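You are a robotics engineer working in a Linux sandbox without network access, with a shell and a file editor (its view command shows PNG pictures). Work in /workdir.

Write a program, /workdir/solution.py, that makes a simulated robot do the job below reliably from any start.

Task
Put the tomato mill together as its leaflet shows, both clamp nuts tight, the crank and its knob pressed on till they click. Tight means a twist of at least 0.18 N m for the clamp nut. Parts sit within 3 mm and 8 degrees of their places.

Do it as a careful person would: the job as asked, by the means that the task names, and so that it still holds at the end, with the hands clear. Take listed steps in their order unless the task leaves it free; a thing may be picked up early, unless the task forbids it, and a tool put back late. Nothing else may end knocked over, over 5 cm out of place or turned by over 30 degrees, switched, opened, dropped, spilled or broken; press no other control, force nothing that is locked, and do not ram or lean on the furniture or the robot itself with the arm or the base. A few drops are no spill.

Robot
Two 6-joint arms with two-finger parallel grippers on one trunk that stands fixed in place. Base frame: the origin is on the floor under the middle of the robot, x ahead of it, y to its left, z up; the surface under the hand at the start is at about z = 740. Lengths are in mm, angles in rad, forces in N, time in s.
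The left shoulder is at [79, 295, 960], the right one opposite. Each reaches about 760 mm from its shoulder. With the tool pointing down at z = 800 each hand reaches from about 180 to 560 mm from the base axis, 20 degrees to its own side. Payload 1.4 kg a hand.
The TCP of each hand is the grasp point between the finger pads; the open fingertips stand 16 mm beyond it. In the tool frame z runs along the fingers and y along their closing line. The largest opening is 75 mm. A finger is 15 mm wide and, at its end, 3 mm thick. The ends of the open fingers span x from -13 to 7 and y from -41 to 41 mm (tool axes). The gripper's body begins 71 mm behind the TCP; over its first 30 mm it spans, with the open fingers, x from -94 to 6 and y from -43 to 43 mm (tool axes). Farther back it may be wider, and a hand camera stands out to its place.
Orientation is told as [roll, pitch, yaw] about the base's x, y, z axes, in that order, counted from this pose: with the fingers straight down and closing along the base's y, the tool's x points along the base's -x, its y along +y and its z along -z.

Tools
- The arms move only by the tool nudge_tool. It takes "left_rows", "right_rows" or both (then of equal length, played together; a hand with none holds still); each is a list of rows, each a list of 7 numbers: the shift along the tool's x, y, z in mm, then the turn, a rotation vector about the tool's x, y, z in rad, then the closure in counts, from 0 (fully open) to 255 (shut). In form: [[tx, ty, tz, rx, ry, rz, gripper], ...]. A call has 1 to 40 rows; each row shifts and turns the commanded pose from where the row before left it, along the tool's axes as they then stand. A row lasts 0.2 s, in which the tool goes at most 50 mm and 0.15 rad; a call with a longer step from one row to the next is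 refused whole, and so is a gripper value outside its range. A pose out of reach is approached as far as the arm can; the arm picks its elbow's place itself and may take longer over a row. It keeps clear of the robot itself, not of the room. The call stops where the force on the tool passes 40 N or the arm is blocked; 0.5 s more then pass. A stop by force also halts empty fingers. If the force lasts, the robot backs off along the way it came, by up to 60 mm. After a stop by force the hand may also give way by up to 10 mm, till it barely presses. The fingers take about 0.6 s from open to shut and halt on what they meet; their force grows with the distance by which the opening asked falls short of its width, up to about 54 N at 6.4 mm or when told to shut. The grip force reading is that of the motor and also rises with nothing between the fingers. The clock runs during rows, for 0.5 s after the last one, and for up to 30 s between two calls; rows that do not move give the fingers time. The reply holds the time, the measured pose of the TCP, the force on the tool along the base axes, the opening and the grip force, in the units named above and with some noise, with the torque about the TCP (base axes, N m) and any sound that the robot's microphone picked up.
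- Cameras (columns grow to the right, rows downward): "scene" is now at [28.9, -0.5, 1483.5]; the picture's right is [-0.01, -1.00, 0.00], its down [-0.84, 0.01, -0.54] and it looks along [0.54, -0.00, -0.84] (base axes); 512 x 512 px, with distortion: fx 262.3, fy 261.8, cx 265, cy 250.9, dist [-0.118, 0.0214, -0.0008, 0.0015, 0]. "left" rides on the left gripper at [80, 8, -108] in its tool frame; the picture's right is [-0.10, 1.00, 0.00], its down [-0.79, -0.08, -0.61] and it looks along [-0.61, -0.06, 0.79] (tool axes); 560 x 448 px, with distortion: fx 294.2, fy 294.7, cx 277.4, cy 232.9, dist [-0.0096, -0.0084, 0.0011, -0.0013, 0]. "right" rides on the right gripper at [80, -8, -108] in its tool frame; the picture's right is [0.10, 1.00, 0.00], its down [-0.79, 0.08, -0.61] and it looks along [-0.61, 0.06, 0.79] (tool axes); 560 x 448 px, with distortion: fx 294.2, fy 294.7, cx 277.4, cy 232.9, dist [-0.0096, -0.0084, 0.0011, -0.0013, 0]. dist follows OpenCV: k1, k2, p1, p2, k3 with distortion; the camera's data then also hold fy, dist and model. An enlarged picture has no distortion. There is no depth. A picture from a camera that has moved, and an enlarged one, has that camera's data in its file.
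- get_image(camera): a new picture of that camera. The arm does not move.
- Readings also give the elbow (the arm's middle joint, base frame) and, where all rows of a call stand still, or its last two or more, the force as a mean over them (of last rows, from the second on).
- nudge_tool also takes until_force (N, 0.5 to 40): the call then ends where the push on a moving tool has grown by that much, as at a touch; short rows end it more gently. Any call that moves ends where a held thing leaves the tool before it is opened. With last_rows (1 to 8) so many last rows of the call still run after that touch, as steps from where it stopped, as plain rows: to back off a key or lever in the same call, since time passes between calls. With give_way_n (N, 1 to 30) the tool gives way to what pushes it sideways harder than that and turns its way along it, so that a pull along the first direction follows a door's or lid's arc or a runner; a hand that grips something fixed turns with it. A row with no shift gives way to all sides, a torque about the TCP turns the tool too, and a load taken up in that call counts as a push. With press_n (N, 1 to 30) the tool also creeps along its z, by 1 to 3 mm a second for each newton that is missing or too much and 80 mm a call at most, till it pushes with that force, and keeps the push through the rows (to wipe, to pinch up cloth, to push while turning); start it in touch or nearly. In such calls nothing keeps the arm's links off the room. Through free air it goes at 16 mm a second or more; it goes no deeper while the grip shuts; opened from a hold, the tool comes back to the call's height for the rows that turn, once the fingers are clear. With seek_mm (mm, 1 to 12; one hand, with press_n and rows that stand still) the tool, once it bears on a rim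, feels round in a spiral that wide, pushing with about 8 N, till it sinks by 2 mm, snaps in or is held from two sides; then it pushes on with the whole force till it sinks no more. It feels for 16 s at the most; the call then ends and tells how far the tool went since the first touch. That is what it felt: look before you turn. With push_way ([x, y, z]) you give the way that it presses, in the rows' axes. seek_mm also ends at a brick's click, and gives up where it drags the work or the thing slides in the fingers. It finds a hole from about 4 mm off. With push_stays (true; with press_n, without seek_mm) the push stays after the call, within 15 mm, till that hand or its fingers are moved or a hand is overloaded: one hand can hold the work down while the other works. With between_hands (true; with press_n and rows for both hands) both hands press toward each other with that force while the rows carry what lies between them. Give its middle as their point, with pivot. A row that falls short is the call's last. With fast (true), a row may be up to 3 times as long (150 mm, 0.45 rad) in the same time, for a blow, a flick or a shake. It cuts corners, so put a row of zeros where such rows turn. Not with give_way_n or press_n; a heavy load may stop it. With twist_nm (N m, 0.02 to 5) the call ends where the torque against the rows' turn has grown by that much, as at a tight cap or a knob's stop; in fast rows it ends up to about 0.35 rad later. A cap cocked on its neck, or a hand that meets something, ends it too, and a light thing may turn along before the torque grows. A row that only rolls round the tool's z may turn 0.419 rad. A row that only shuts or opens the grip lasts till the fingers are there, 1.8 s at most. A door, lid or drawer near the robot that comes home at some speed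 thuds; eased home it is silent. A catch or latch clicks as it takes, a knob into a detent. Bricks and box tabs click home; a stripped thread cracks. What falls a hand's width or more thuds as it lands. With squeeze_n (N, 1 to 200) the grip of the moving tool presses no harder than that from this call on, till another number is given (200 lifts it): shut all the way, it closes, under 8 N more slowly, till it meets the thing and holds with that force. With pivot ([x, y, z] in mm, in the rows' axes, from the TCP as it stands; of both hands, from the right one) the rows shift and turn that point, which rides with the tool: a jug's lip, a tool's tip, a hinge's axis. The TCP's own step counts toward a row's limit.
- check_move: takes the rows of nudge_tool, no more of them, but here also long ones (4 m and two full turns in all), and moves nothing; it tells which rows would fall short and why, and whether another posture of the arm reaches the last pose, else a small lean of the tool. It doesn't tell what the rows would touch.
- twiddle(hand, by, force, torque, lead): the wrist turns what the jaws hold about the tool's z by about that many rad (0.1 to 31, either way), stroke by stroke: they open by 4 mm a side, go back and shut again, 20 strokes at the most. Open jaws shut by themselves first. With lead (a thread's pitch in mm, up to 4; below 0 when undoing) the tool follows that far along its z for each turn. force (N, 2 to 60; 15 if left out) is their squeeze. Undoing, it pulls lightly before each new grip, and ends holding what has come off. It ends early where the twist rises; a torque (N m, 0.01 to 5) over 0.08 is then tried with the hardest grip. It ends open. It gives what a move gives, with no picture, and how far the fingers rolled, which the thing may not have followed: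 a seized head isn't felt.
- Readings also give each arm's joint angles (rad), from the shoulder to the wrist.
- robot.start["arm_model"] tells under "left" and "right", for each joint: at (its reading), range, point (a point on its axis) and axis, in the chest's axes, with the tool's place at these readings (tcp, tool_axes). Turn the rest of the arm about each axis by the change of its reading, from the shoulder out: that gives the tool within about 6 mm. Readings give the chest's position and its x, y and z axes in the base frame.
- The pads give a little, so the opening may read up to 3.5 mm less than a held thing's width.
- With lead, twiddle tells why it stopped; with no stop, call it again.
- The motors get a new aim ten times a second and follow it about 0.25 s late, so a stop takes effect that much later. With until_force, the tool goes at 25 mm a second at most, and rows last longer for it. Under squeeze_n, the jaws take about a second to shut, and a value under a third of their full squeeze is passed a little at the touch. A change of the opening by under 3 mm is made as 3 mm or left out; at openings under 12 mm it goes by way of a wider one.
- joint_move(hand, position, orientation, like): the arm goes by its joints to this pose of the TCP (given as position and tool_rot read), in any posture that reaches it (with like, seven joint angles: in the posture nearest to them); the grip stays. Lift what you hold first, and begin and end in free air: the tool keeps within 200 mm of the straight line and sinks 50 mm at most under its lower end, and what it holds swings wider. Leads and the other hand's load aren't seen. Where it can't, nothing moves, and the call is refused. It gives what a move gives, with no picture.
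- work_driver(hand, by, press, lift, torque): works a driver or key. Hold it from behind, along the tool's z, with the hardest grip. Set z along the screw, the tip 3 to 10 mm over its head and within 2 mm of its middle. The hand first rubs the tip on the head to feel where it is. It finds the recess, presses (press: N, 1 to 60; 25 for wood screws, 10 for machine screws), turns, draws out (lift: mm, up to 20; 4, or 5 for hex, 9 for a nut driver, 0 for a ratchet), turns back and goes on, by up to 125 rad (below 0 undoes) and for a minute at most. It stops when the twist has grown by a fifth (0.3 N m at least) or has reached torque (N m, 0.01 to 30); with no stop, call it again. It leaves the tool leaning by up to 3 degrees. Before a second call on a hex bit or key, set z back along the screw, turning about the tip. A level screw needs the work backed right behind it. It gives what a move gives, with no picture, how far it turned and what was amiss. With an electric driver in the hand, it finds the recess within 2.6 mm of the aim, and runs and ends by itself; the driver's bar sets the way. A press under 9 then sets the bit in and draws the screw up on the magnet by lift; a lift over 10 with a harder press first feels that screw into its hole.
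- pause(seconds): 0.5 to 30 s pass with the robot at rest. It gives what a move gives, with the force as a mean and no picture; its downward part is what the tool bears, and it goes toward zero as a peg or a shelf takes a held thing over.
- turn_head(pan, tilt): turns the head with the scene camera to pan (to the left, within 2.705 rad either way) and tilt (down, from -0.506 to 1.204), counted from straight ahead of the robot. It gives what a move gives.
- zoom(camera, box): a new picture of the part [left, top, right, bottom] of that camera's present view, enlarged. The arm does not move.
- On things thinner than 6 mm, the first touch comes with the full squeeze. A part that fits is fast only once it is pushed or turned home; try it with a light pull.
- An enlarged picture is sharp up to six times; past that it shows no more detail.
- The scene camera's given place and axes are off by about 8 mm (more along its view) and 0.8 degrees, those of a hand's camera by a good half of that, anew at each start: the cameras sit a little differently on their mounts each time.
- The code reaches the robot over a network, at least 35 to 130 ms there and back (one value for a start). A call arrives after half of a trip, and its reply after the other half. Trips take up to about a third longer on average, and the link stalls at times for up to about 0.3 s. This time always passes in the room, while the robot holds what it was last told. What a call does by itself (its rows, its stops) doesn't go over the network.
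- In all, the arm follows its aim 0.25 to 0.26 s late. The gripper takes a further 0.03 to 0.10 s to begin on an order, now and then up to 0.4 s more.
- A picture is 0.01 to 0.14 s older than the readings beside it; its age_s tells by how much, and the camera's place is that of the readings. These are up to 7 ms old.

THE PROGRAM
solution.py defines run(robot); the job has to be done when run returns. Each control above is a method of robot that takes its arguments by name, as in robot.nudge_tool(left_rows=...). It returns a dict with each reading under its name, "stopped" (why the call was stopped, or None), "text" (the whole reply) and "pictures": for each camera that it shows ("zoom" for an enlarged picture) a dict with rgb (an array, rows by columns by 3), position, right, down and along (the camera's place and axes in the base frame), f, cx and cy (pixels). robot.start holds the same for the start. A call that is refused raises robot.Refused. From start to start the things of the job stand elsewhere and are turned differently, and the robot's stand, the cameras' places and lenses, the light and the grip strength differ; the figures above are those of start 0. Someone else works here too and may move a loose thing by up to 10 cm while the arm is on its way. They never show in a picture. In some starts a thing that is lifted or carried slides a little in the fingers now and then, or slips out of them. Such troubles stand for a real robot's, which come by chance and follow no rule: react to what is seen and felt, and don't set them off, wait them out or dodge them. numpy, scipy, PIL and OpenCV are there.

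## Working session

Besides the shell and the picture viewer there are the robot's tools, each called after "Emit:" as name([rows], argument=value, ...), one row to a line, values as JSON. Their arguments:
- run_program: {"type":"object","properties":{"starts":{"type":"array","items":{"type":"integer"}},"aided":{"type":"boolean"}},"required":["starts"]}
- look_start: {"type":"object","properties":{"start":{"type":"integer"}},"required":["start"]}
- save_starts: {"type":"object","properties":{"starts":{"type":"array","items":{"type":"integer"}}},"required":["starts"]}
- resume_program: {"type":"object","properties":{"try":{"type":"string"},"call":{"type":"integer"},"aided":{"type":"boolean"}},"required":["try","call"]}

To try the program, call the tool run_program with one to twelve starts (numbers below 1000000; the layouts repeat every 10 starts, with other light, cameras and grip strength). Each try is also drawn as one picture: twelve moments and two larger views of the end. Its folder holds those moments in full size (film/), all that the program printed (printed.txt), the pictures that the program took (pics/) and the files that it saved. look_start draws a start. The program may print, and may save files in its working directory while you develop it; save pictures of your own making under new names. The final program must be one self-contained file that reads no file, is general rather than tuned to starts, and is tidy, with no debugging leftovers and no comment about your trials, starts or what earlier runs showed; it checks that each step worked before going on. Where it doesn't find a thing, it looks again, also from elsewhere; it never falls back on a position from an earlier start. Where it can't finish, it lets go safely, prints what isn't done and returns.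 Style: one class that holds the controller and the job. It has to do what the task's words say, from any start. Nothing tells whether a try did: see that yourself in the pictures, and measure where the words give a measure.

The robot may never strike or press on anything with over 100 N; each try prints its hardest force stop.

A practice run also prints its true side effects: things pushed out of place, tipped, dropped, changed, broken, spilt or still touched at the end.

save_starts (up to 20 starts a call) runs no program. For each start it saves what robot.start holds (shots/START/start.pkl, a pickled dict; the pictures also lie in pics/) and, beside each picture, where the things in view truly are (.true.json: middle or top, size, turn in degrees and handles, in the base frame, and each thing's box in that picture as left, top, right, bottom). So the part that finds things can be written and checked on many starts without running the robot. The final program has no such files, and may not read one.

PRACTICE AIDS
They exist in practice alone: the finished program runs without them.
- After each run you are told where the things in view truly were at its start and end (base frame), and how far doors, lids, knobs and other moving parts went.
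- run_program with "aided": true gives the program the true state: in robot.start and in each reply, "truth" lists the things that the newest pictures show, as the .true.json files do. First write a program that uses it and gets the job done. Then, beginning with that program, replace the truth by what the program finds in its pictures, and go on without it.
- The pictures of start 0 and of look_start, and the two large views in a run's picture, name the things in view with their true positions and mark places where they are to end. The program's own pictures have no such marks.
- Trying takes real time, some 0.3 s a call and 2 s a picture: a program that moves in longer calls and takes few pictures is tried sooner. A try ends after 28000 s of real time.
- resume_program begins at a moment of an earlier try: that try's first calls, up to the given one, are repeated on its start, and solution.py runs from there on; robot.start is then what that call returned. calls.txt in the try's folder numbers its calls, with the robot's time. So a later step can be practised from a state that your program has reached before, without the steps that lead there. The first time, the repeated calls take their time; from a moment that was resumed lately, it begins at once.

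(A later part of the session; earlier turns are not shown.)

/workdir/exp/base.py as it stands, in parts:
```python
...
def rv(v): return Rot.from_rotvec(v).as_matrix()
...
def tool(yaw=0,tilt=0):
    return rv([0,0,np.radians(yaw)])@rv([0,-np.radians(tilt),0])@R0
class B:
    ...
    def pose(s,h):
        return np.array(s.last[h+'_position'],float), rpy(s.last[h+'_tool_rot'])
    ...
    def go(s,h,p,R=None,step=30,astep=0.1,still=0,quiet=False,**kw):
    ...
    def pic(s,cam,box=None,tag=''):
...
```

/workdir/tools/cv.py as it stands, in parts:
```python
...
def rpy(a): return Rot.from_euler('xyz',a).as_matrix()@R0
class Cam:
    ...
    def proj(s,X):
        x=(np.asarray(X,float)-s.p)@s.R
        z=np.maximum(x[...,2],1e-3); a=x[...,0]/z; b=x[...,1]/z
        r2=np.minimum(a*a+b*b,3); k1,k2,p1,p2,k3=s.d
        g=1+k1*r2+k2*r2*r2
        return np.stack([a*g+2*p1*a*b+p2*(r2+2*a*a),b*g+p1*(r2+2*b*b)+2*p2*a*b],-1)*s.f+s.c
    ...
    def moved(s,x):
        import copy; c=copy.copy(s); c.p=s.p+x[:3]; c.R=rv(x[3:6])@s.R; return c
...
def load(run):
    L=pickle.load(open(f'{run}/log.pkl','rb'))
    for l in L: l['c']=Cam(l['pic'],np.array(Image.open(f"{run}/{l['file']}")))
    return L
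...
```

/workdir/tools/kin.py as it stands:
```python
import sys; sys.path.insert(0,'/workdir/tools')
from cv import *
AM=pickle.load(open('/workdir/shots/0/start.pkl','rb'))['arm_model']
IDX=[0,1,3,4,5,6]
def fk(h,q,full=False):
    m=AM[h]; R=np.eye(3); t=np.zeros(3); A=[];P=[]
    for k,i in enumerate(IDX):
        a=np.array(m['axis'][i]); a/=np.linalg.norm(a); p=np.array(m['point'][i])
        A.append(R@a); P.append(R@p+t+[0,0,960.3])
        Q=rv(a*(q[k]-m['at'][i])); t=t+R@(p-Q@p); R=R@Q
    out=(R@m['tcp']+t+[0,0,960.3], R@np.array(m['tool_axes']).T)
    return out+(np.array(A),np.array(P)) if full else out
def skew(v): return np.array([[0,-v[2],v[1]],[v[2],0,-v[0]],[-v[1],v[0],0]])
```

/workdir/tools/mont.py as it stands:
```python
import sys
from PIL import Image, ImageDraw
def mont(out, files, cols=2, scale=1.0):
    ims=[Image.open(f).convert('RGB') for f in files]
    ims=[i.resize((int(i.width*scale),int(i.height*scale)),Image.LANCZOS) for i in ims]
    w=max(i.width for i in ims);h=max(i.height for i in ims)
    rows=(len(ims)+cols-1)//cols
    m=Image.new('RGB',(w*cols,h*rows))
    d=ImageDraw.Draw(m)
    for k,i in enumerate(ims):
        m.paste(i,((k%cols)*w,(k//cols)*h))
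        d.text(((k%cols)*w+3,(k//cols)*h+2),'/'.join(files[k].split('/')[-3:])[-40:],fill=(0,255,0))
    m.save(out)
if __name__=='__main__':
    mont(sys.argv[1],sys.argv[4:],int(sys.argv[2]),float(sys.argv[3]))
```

View /workdir/tmp/a.png

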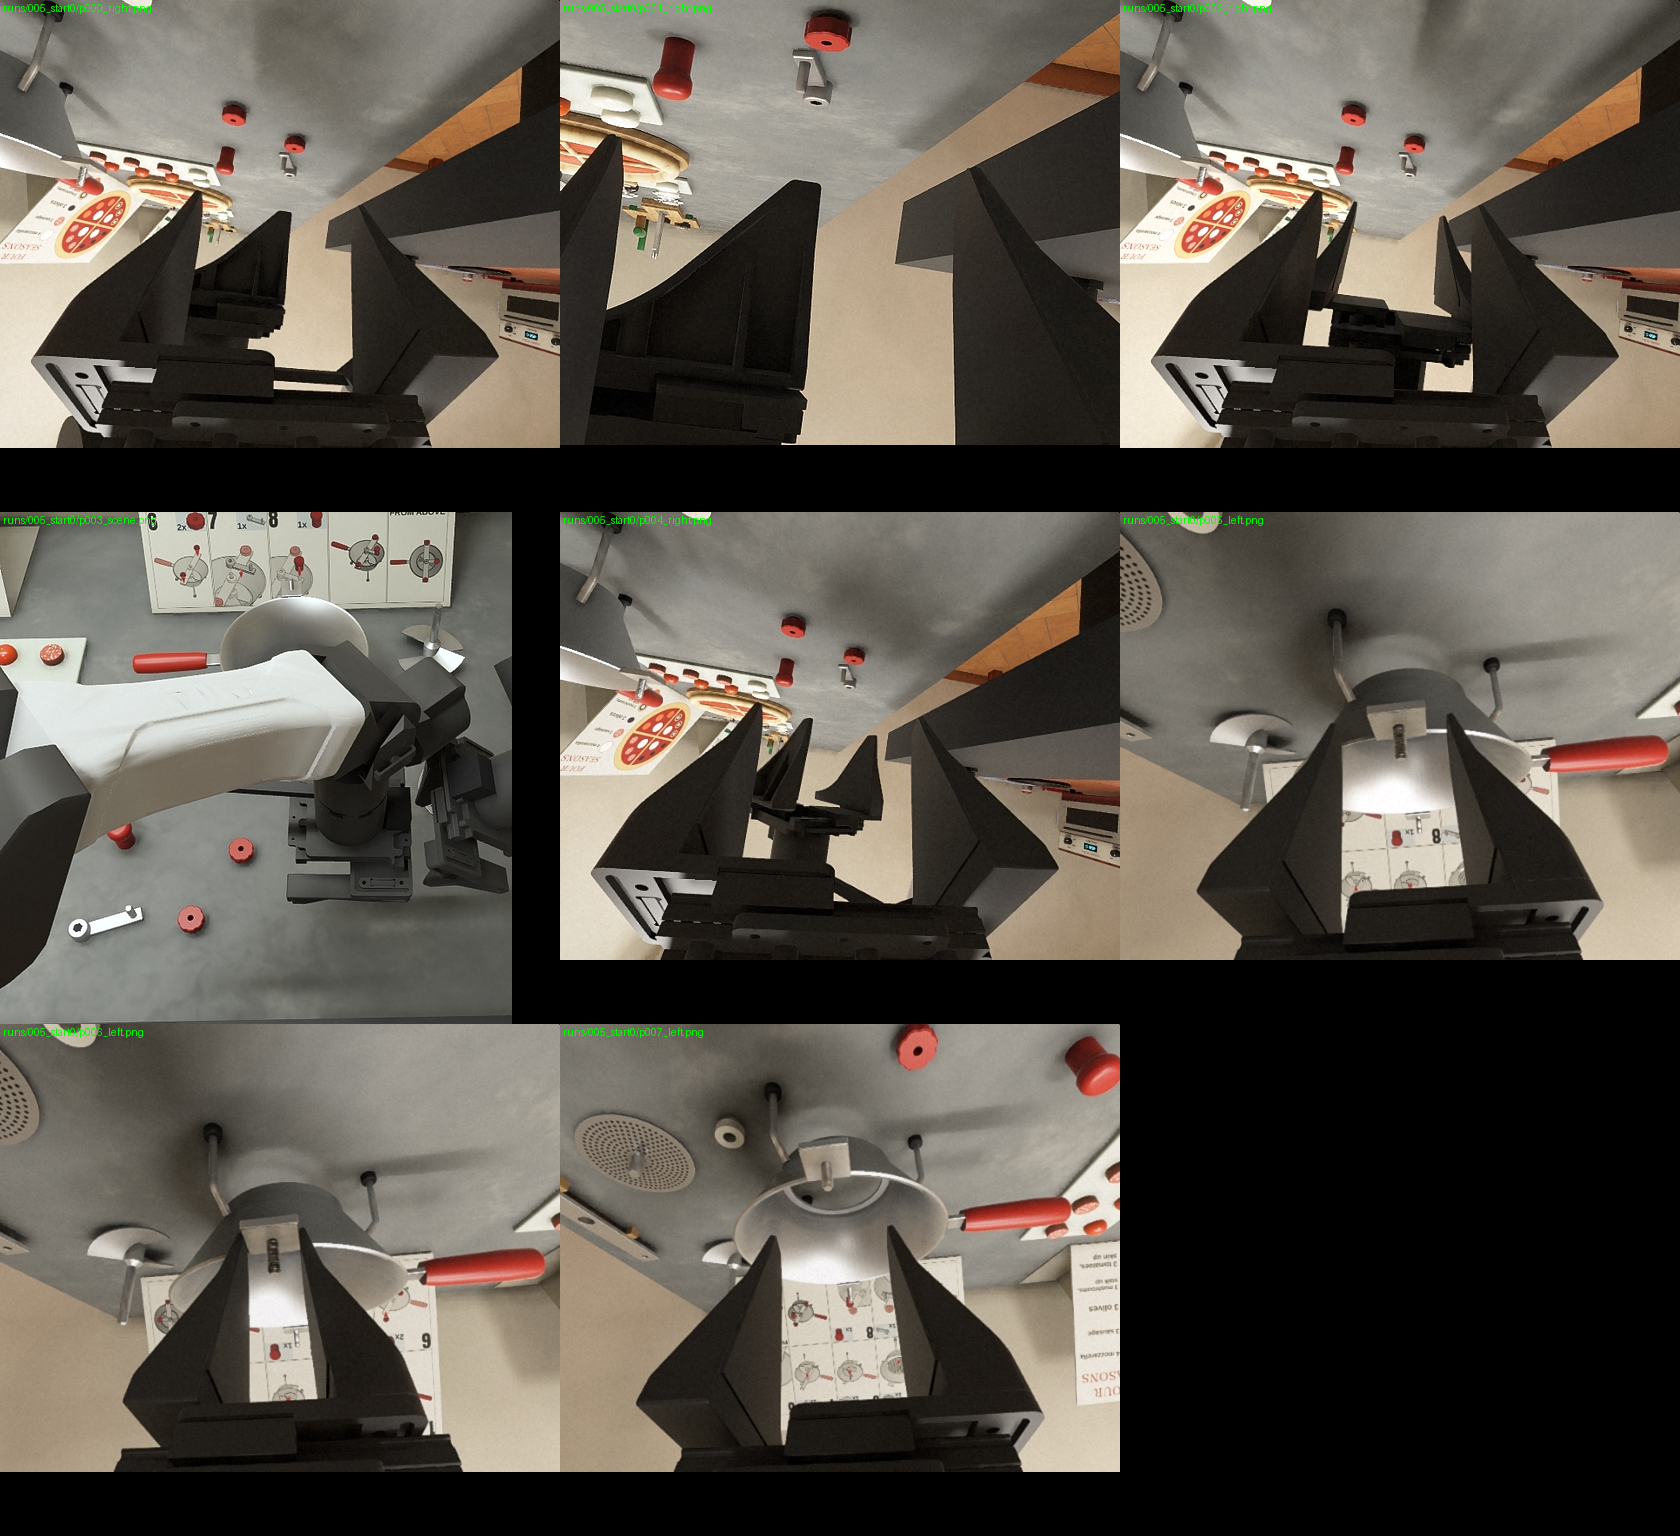

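```bash
cd /workdir
cat > exp/e4.py <<'EOF'
def run(robot):
    b=B(robot)
    def look(h,X,yaw,tilt,dist,size,up=18):
        R=tool(yaw,tilt); cam=np.array([80,8 if h=='left' else -8,-108.])
        a=np.radians(37.7-up); d=np.array([-np.sin(a),0,np.cos(a)])
        p=np.array(X)-R@(cam+d*dist)
        b.go(h,p,R,quiet=True,still=1); print(p,b.pose(h)[0]-p)
        if np.linalg.norm(b.pose(h)[0]-p)>8: b.cmd[h]=b.pose(h)
        P=b.pic(h); v=np.array(X)-P['position']
        v=rv(np.radians({'left':[.3,-1,-2.2],'right':[2.3,-3,2.7]}[h])).T@v
        u=np.array([v@P['right'],v@P['down']])/(v@P['along'])*P['f']+[P['cx'],P['cy']]
        s=size/dist*P['f']/2
        b.pic(h,[u[0]-s*1.25,u[1]-s,u[0]+s*1.25,u[1]+s],'z')
    b.go('right',[250,-450,1000],tool(-30),quiet=True)
    for X,yaw in(([289,160,748],-20),([288,251,750],17),([387,245,760],-10)):
        look('left',X,yaw,0,220,90); look('left',X,yaw,50,260,90)
    look('left',[421,-44,748],-50,0,220,70); look('left',[421,-44,748],-50,55,300,70)
    b.go('left',[380,100,950],tool(-20,20),quiet=True)
    look('left',[574,48,830],-20,25,250,240,10)
    look('left',[479,43,858],-20,0,200,70)
    look('left',[479,43,858],-20,60,230,70)
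    look('left',[574,48,800],-20,65,330,170,20)
    b.go('left',[250,450,1000],tool(30),quiet=True)
    look('right',[446,-146,750],20,0,220,130); look('right',[446,-146,750],20,50,250,70)
    look('right',[654,-129,790],10,55,280,140); look('right',[654,-129,790],10,25,250,140)
    look('right',[654,-129,825],10,25,210,50)
    look('right',[514,-254,757],10,10,230,80); look('right',[420,-262,757],10,0,220,80)
EOF
cat exp/base.py exp/e4.py > solution.py
```

```text
(no output)
```

Emit:
run_program(starts=[10], aided=true)

```text
start 10: the program ran to its end; ended at 63 s after 60 calls; force stops 0; side effects: none; picture: runs/006_start10/film.png
truly, at the start (base frame, mm): tomato mill bowl middle [571.0, 99.0, 805.0], turned -87.0 degrees; sieve disc middle [446.0, -146.0, 751.0], turned 96.0 degrees; mill paddle middle [654.0, -129.0, 789.0], turned 101.0 degrees; bridge bar middle [514.0, -254.0, 754.0], turned 5.0 degrees; bearing bush middle [421.0, -44.0, 748.0], turned 143.0 degrees; clamp nut middle [367.0, 111.0, 747.0], turned -132.0 degrees; clamp nut middle [289.0, 160.0, 747.0], turned -60.0 degrees; mill crank middle [288.0, 251.0, 753.0], turned -73.0 degrees; crank knob middle [387.0, 245.0, 760.0], turned -6.0 degrees; wooden rest middle [514.0, -254.0, 746.0], turned 5.0 degrees; mozzarella slice middle [457.0, 378.0, 754.0], turned -90.0 degrees; sausage slice middle [523.0, 378.0, 754.0], turned -53.0 degrees; mozzarella slice middle [460.0, 442.0, 754.0], turned 90.0 degrees
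truly, at the end (base frame, mm): tomato mill bowl middle [571.0, 99.0, 805.0], turned -87.0 degrees; sieve disc middle [446.0, -146.0, 751.0], turned 96.0 degrees; mill paddle middle [654.0, -129.0, 789.0], turned 101.0 degrees; bridge bar middle [514.0, -254.0, 754.0], turned 5.0 degrees; bearing bush middle [421.0, -44.0, 748.0], turned 143.0 degrees; clamp nut middle [367.0, 111.0, 747.0], turned -132.0 degrees; clamp nut middle [289.0, 160.0, 747.0], turned -60.0 degrees; mill crank middle [288.0, 251.0, 753.0], turned -73.0 degrees; crank knob middle [387.0, 245.0, 760.0], turned -6.0 degrees; wooden rest middle [514.0, -254.0, 746.0], turned 5.0 degrees; mozzarella slice middle [460.0, 442.0, 754.0], turned 90.0 degrees; mozzarella slice middle [457.0, 378.0, 754.0], turned -90.0 degrees; tomato half middle [526.0, 442.0, 756.0], turned 127.0 degrees; sausage slice middle [523.0, 378.0, 754.0], turned -53.0 degrees; prep board middle [557.0, 410.0, 744.0], turned -90.0 degrees; tomato half middle [592.0, 442.0, 756.0], turned 164.0 degrees
[291.75 150.49 847.12] [ 0.95 -0.29  1.08]
[183.18 190.   830.07] [ 45.02 -16.9    6.83]
[295.92 245.06 849.12] [-0.62  0.84  0.28]
[185.44 211.28 832.07] [39.56 11.42  7.23]
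[391.36 236.11 859.12] [-1.76  1.09 -0.22]
[277.58 256.17 842.07] [14.82 -2.17  1.53]
[418.62 -53.62 847.12] [-4.32 18.82  2.48]
[315.23  69.6  830.75] [ 0.07 -0.3  -2.85]
[495.41  68.09 917.43] [-1.81 -2.19 -1.23]
[488.09  31.18 938.29] [ 5.01 18.22 -5.49]
[389.1   67.21 914.41] [-2.   -1.51 -5.71]
[387.43 107.39 868.79] [-2.13 -1.69 -1.69]
[ 448.75 -136.49  849.12] [ 0.65 -1.41  1.28]
[ 349.   -172.79  828.6 ] [ 0.6   0.09 -0.7 ]
[ 518.95 -144.69  867.47] [-0.75  1.09  0.83]
[ 595.79 -131.14  903.63] [-4.09 -0.16 -4.13]
[ 623.49 -126.26  910.2 ] [-29.19  -4.74 -17.1 ]
[ 496.44 -248.97  864.32] [7.76 2.27 8.38]
[ 424.36 -253.11  856.12] [-3.76 -2.79 -2.72]
```

```bash
cd /workdir && R=$(ls -d runs/*start10 | tail -1); python3 tools/mont.py tmp/a.png 4 .9 $R/p0*z.png
```

```text
(no output)
```

View /workdir/tmp/a.png

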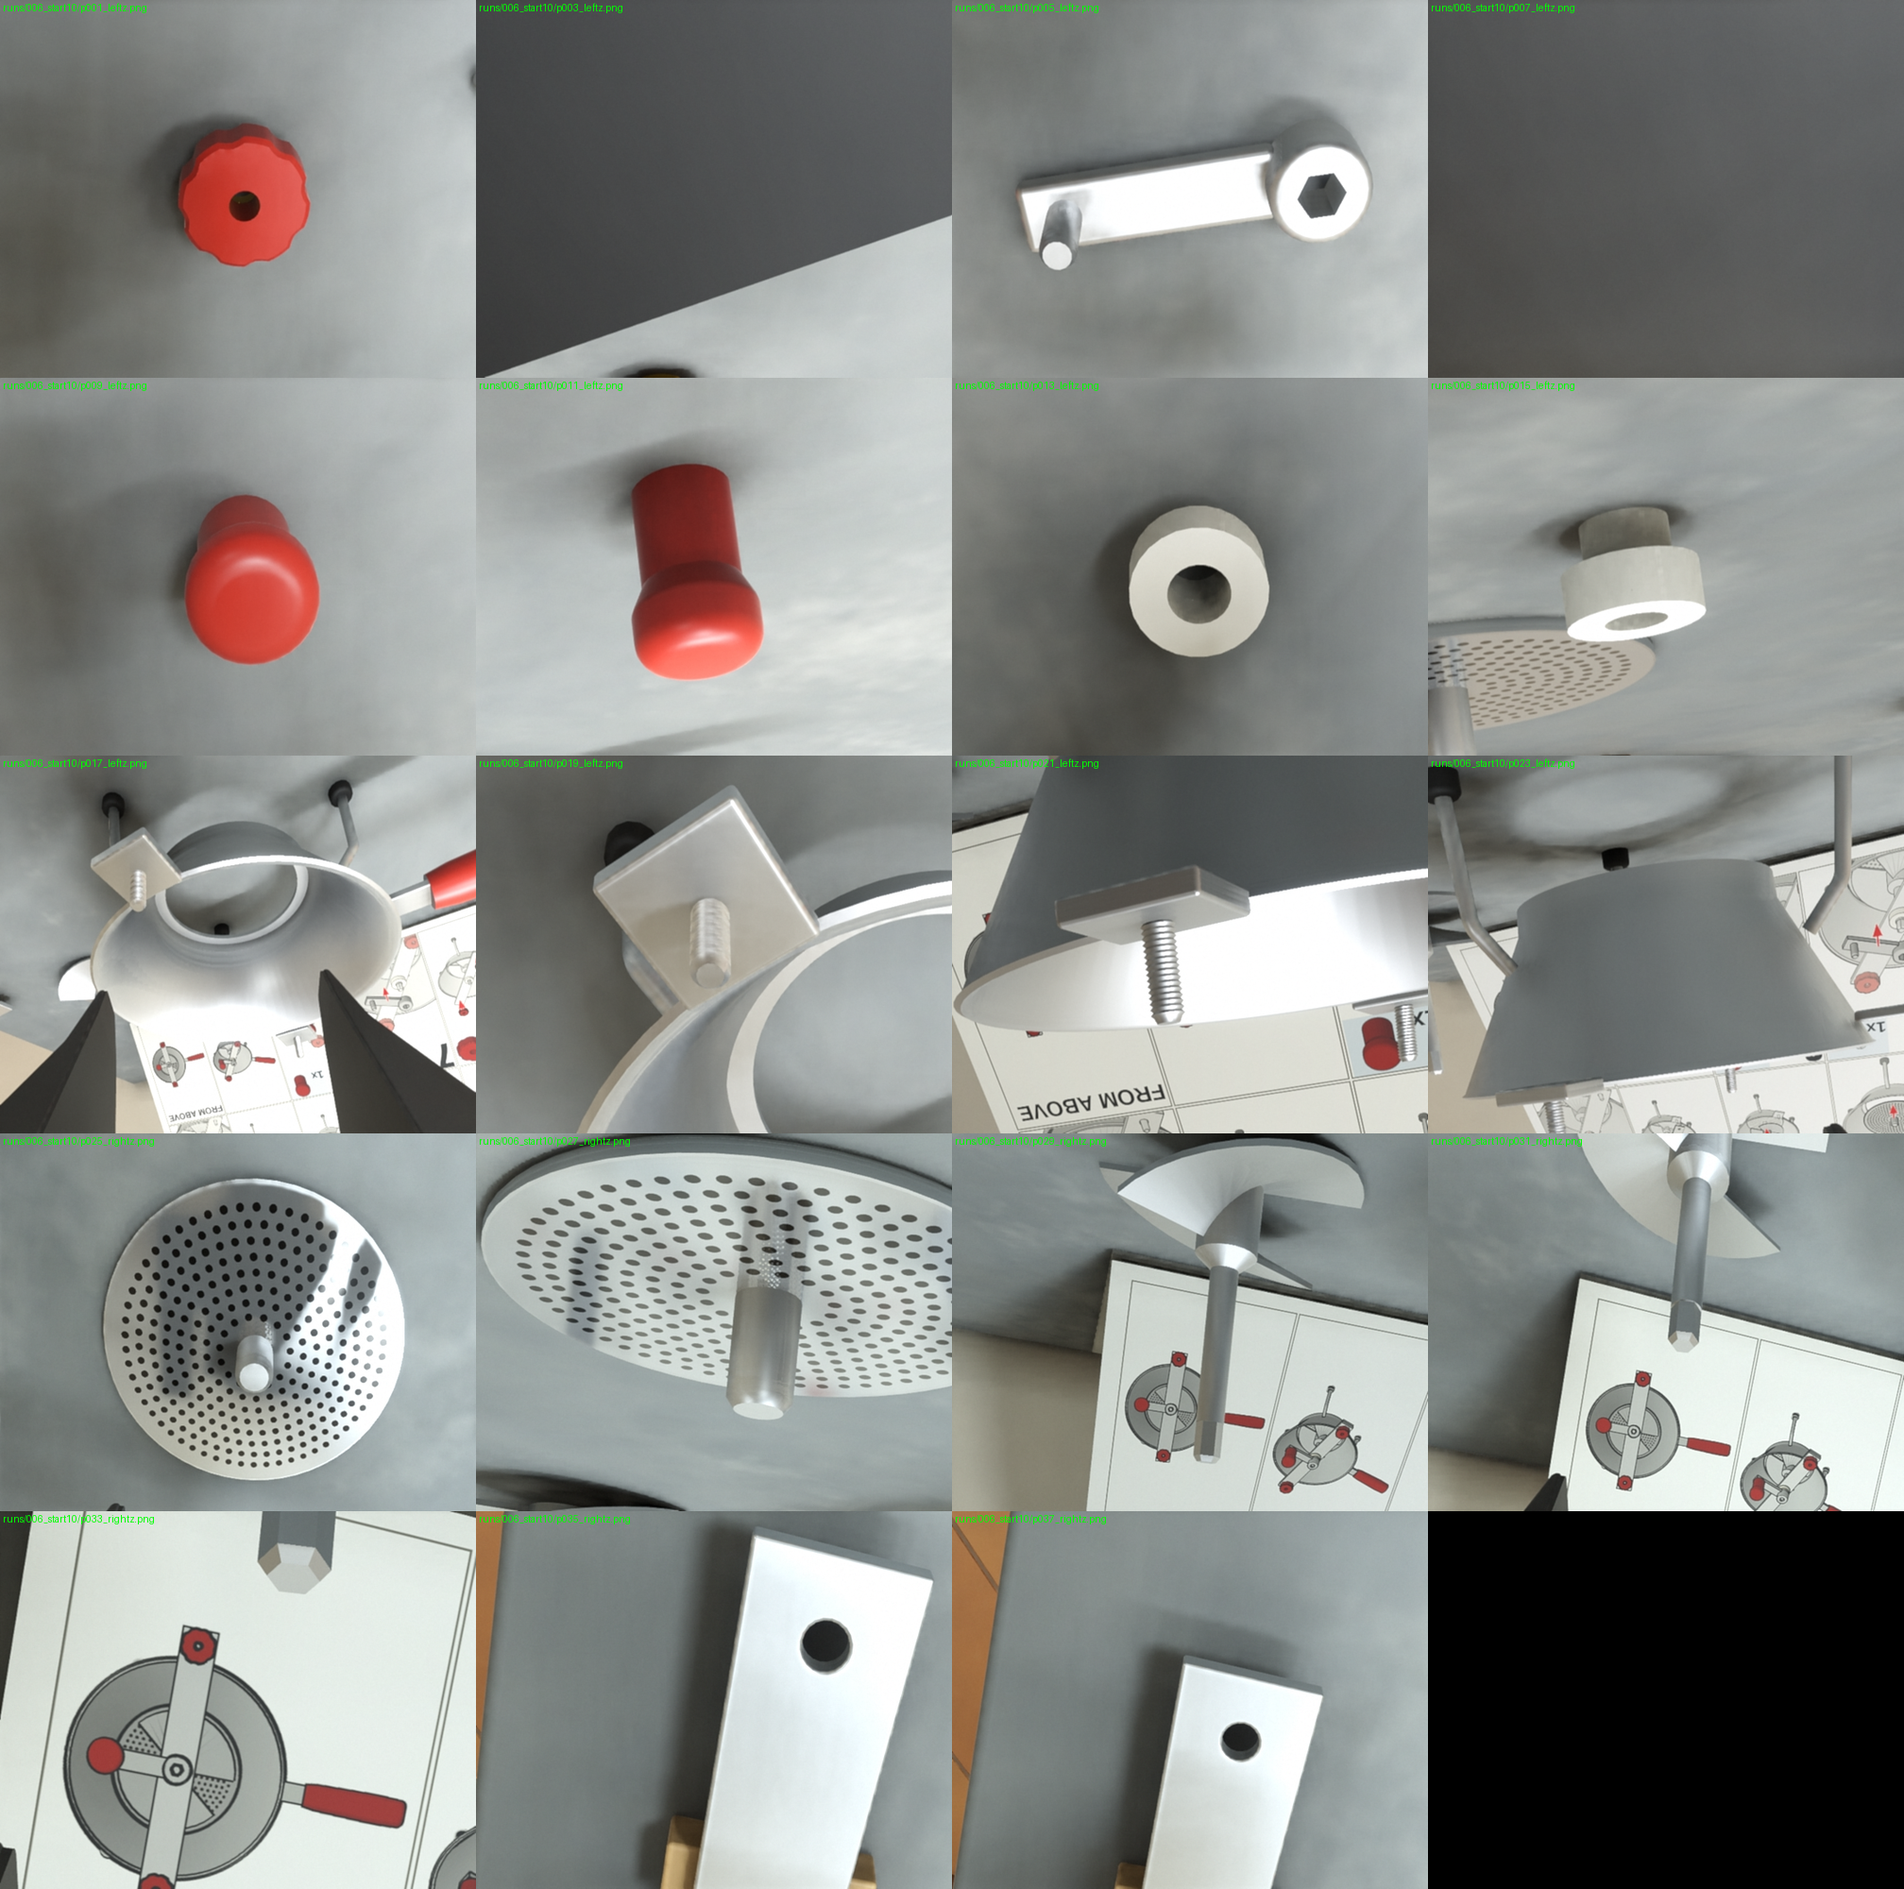

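```bash
cd /workdir && cat > tmp/t2.py <<'EOF'
import sys; sys.path.insert(0,'tools')
from kin import *
import reg
D=pickle.load(open('tmp/reg.pkl','rb'))
def Jof(h,q):
    p,R,A,P=fk(h,q,True)
    J=np.vstack([np.cross(A,p-P).T,A.T])
    return np.hstack([J,np.block([[R,np.zeros((3,3))],[np.zeros((3,3)),R]]),np.block([[np.eye(3),-skew(p-P[0])],[np.zeros((3,3)),np.eye(3)]])])
X={}
for h in('left','right'):
    S=[d for d in D if d['run'].endswith('10') and d['h']==h and np.degrees(d['sd'][3:]).max()<.21]
    W=np.tile([1/.5]*3+[1/.002]*3,len(S)); J=np.vstack([Jof(h,d['q']) for d in S]); y=np.concatenate([np.r_[d['dt'],d['x'][3:]] for d in S])
    pr=np.r_[[.04]*6,[10]*3,[.03]*3,[10]*3,[.01]*3]
    X[h]=np.linalg.lstsq(np.vstack([J*W[:,None],np.diag(1/pr)]),np.r_[y*W,np.zeros(len(pr))],rcond=None)[0]
L=load('runs/006_start10'); C={}
for i,l in enumerate(L):
    h=l['cam']; e=Jof(h,np.delete(l['read'][h+'_joint angles'],2))@X[h]
    x=np.r_[e[:3]-(rv(e[3:])-np.eye(3))@(np.array(l['read'][h+'_position'])-l['c'].p),e[3:]]
    C[i]=l['c'].moved(x)
pickle.dump(C,open('tmp/c6.pkl','wb'))
EOF
python3 tmp/t2.py; cat > tools/grid.py <<'EOF'
from kin import *
def grid(c,O,U,V,half,n=480,step=5):
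    t=(np.arange(n)-(n-1)/2)*2*half/n
    X=np.array(O,float)+t[None,:,None]*np.array(U)-t[:,None,None]*np.array(V)
    uv=c.proj(X).astype(np.float32); im=cv2.remap(c.rgb,uv[...,0],uv[...,1],cv2.INTER_CUBIC)
    ov=im.copy()
    for k in np.arange(-(half//step)*step,half+.1,step):
        p=int(round(k*n/2/half+(n-1)/2))
        col=(0,255,255) if k==0 else (0,200,0)
        cv2.line(ov,(p,0),(p,n),col); cv2.line(ov,(0,p),(n,p),col)
    im=cv2.addWeighted(im,.6,ov,.4,0)
    for k in np.arange(-(half//step)*step,half+.1,step):
        p=int(round(k*n/2/half+(n-1)/2))
        cv2.putText(im,f'{k:g}',(p-8,12),0,.35,(255,255,0)); cv2.putText(im,f'{-k:g}',(0,p+3),0,.35,(255,255,0))
    return im
def top(c,O,yaw,half,**k):
    a=np.radians(yaw); return grid(c,O,[np.cos(a),np.sin(a),0],[-np.sin(a),np.cos(a),0],half,**k)
def side(c,O,half,**k):
    d=np.array(O)-c.p; u=np.array([d[1],-d[0],0]); return grid(c,O,u/np.linalg.norm(u),[0,0,1],half,**k)
def save(ims,cols,f='tmp/a.png'):
    while len(ims)%cols: ims.append(ims[0]*0)
    Image.fromarray(np.vstack([np.hstack(ims[i:i+cols]) for i in range(0,len(ims),cols)])).save(f)
EOF
cat > tmp/t.py <<'EOF'
import sys,json; sys.path.insert(0,'tools')
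from grid import *
C=pickle.load(open('tmp/c6.pkl','rb'))
x=np.r_[1.8,10.35,7.51,np.radians([0.52,-0.62,-0.51])]
def zc(n): return Cam(json.load(open(f'runs/001_start0/pics/00{n+1}_zoom.json')),np.array(Image.open(f'runs/001_start0/z{n}.png'))).moved(x)
save([top(C[1],[289,160,755],-60,20),top(C[5],[288,251,754],-73,42),top(C[5],[288,251,745],-73,42),side(C[11],[387,245,760],25),
top(C[13],[421,-44,757],0,20),side(C[15],[421,-44,750],20),top(C[19],[479,43,852],3,22),side(C[21],[479,43,860],20),
side(C[23],[574,48,800],100,step=20),side(C[27],[446,-146,750],20),side(C[29],[654,-129,790],55,step=10),top(zc(6),[654,-129,752],101,60,step=10),
top(C[37],[514-95*.996,-254-95*.087,757],5,22),top(zc(6),[514,-254,757],5,120,step=20),top(C[33],[654,-129,837],101,12,step=2),side(C[31],[654,-129,825],20)],4)
EOF
python3 tmp/t.py
```

```text
(no output)
```

View /workdir/tmp/a.png

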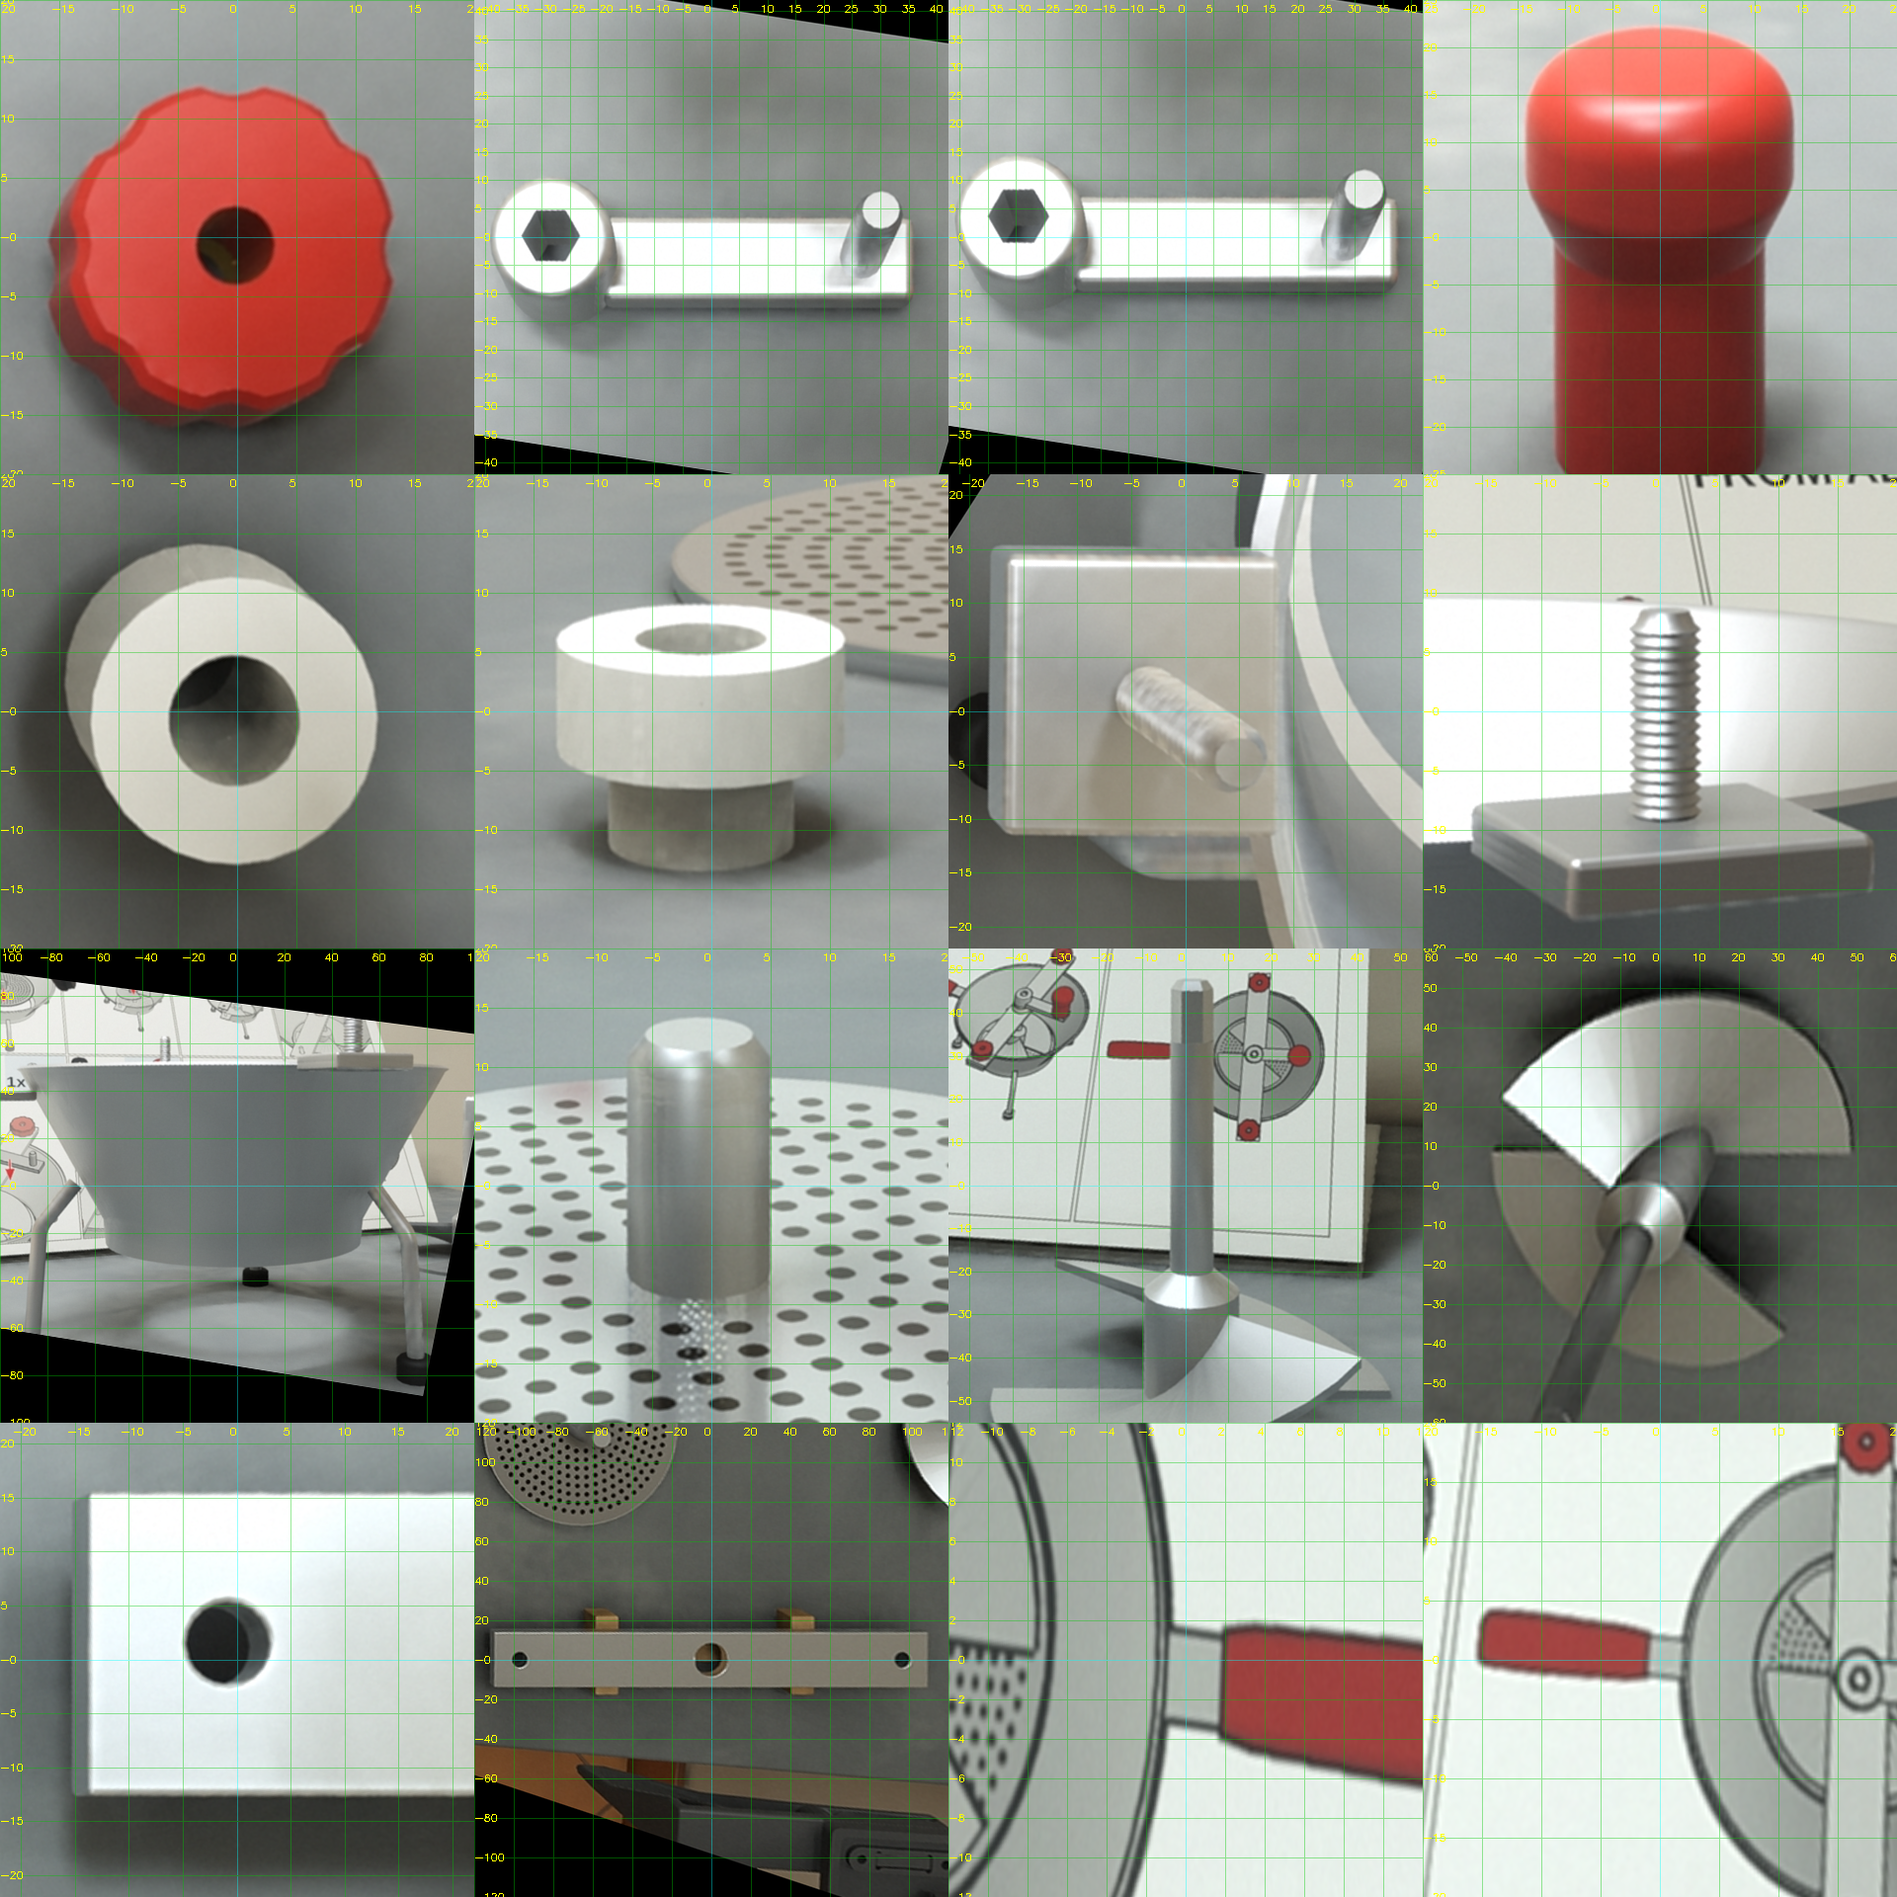

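```bash
cd /workdir
cat > tmp/t.py <<'EOF'
import sys,json; sys.path.insert(0,'tools')
from grid import *
C=pickle.load(open('tmp/c6.pkl','rb')); L=load('runs/006_start10')
ims=[]
for i in (28,30,32,34):
    im=C[i].rgb.copy()
    for X in ([654,-129,837],[654,-129,740],[514,-254,757],[417.4,-262.4,757],[610.6,-245.6,757]):
        cv2.circle(im,tuple(int(v) for v in C[i].proj(X)),3,(0,255,0))
    ims.append(im); r=L[i]['read']; print(r['right_joint angles'],r['right_tool_rot'],r['stopped'],r['right_ft_force'],r['right_moment'],[ (t['centre'],t['yaw']) for t in L[i]['truth'] if 'paddle' in t['name'] or 'bar' in t['name']])
save(ims,2)
EOF
python3 tmp/t.py
```

```text
[0.372, 0.389, 0.0, 2.122, -0.33, 1.724, 0.105] [-0.002, -0.967, 0.188] None [-1.9, -1.0, -1.2] [0.02, -0.01, 0.03] [([654.0, -129.0, 789.0], 101.0), ([514.0, -254.0, 754.0], 5.0)]
[0.316, 1.11, 0.0, 0.463, 1.157, 1.634, 0.122] [-0.01, -0.417, 0.183] None [0.7, 0.9, 1.0] [-0.01, 0.04, -0.02] [([654.0, -129.0, 789.0], 101.0), ([514.0, -254.0, 754.0], 5.0)]
[0.316, 1.189, 0.0, 0.33, 1.222, 1.634, 0.122] [-0.012, -0.405, 0.183] None [1.9, 0.0, 0.1] [-0.04, 0.07, -0.04] [([654.0, -129.0, 789.0], 101.0), ([514.0, -254.0, 754.0], 5.0)]
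[0.117, 0.693, 0.0, 1.302, 0.922, 1.552, -0.047] [0.009, -0.225, 0.164] None [-3.6, 0.2, -0.9] [0.02, -0.01, 0.0] [([654.0, -129.0, 789.0], 101.0), ([514.0, -254.0, 754.0], 5.0)]
```

View /workdir/tmp/a.png

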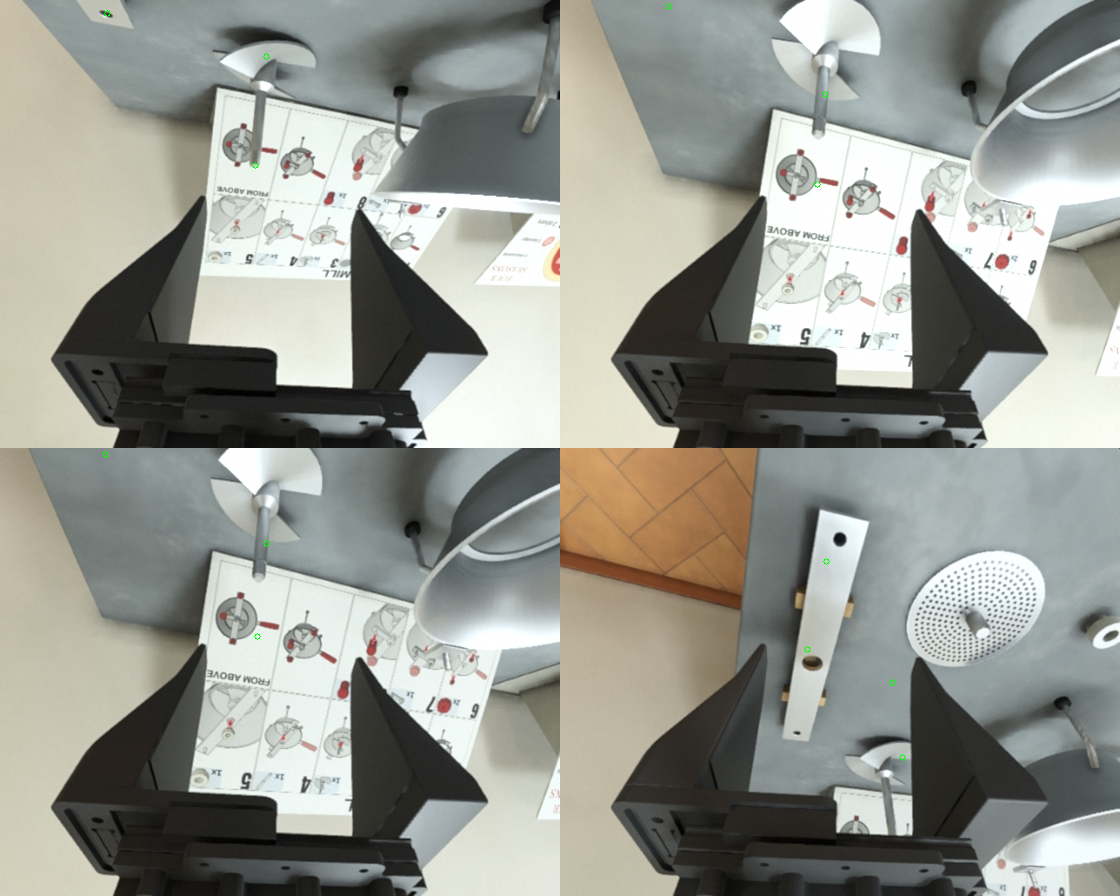

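```bash
cd /workdir && cat > tmp/t.py <<'EOF'
import sys,json; sys.path.insert(0,'tools')
from grid import *
C=pickle.load(open('tmp/c6.pkl','rb')); L=load('runs/006_start10')
for i in range(22,38):
    l=L[i]; h=l['cam']; r=l['read']; R=rpy(r[h+'_tool_rot'])
    print(i,r['time_s'],r[h+'_position'],R.T@(l['c'].p-r[h+'_position']),R.T@l['c'].R[:,2],l['pic']['age_s'],C[i].p-l['c'].p, fk(h,np.delete(r[h+'_joint angles'],2))[0]-r[h+'_position'])
EOF
python3 tmp/t.py; tail -22 runs/006_start10/calls.txt | cut -c1-100
```

```text
22 38.9 [385.3, 105.7, 867.1] [  79.98    8.11 -108.3 ] [-0.61 -0.06  0.79] 0.112 [ 1.8  -0.99 -1.2 ] [-0.12  0.11  0.47]
23 38.9 [385.3, 105.7, 867.1] [  79.98    8.11 -108.3 ] [-0.61 -0.06  0.79] 0.093 [ 1.8  -0.99 -1.2 ] [-0.12  0.11  0.47]
24 46.9 [449.4, -137.9, 850.4] [  80.28   -7.88 -107.83] [-0.61  0.06  0.79] 0.114 [-5.16 -6.08 -2.06] [-0.08  0.3   0.28]
25 46.9 [449.4, -137.9, 850.4] [  80.32   -7.97 -107.53] [-0.61  0.06  0.79] 0.085 [-5.14 -6.07 -2.07] [-0.08  0.3   0.28]
26 50.2 [349.6, -172.7, 827.9] [  80.34   -8.18 -107.91] [-0.61  0.06  0.79] 0.096 [-6.58 -6.09  2.85] [-0.1  -0.06  0.21]
27 50.2 [349.6, -172.7, 827.9] [  80.34   -8.18 -107.91] [-0.61  0.06  0.79] 0.084 [-6.58 -6.09  2.85] [-0.1  -0.06  0.21]
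28 53.0 [518.2, -143.6, 868.3] [  80.41   -8.01 -107.94] [-0.61  0.06  0.79] 0.113 [-7.38 -6.68  3.44] [0.23 0.19 0.92]
29 53.0 [518.2, -143.6, 868.3] [  80.5    -8.01 -107.89] [-0.61  0.06  0.79] 0.109 [-7.38 -6.68  3.44] [0.23 0.19 0.92]
30 55.7 [591.7, -131.3, 899.5] [  81.12   -7.97 -104.22] [-0.61  0.06  0.79] 0.112 [-4.21 -6.04  0.8 ] [-0.05 -0.22 -0.05]
31 55.7 [591.7, -131.3, 899.5] [ 83.23  -7.73 -99.36] [-0.6   0.06  0.8 ] 0.083 [-3.94 -5.95  0.81] [-0.05 -0.22 -0.05]
32 57.3 [594.3, -131.0, 893.1] [  80.84   -7.99 -105.4 ] [-0.61  0.06  0.79] 0.102 [-4.07 -6.05  0.81] [-0.43  0.2  -0.13]
33 57.3 [594.3, -131.0, 893.1] [  79.87   -7.82 -104.22] [-0.62  0.06  0.78] 0.097 [-4.06 -5.98  0.88] [-0.43  0.2  -0.13]
34 60.0 [504.2, -246.7, 872.7] [  84.08   -8.07 -107.34] [-0.6   0.06  0.8 ] 0.11 [-5.76 -7.92 -1.02] [-0.07  0.04  0.47]
35 60.0 [504.2, -246.7, 872.7] [  88.63   -8.1  -106.12] [-0.58  0.06  0.81] 0.108 [-5.59 -8.07 -1.27] [-0.07  0.04  0.47]
36 62.1 [420.6, -255.9, 853.4] [  80.18   -8.27 -107.35] [-0.61  0.06  0.79] 0.101 [-6.9  -7.44 -2.22] [ 0.11 -0.    0.3 ]
37 62.1 [420.6, -255.9, 853.4] [  80.08   -8.28 -107.35] [-0.61  0.06  0.79] 0.086 [-6.9  -7.44 -2.21] [ 0.11 -0.    0.3 ]
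39 43.2 s nudge_tool
40 46.9 s nudge_tool
41 47.0 s get_image
42 47.3 s zoom
43 50.2 s nudge_tool
44 50.3 s get_image
45 50.7 s zoom
46 53.0 s nudge_tool
47 53.2 s get_image
48 53.5 s zoom
49 55.7 s nudge_tool
50 55.9 s get_image
51 56.2 s zoom
52 57.3 s nudge_tool
53 57.4 s get_image
54 57.7 s zoom
55 60.0 s nudge_tool
56 60.1 s get_image
57 60.4 s zoom
58 62.1 s nudge_tool
59 62.2 s get_image
60 62.5 s zoom
```

```bash
cd /workdir && cat > exp/e5.py <<'EOF'
def run(robot):
    b=B(robot); h='right'
    for p,t in (([595.79,-131.14,903.63],25),([496.44,-248.97,864.32],10)):
        b.go(h,p,tool(10,t),still=1)
        for i in range(6):
            b.pic(h); b.last=robot.pause(seconds=[.5,.5,.5,1,3,1][i]); print(b.last['time_s'],b.pose(h)[0],b.last[h+'_joint angles'],b.last[h+'_ft_force'])
        b.pic('scene',[280,100,512,332])
EOF
cat exp/base.py exp/e5.py > solution.py
```

```text
(no output)
```

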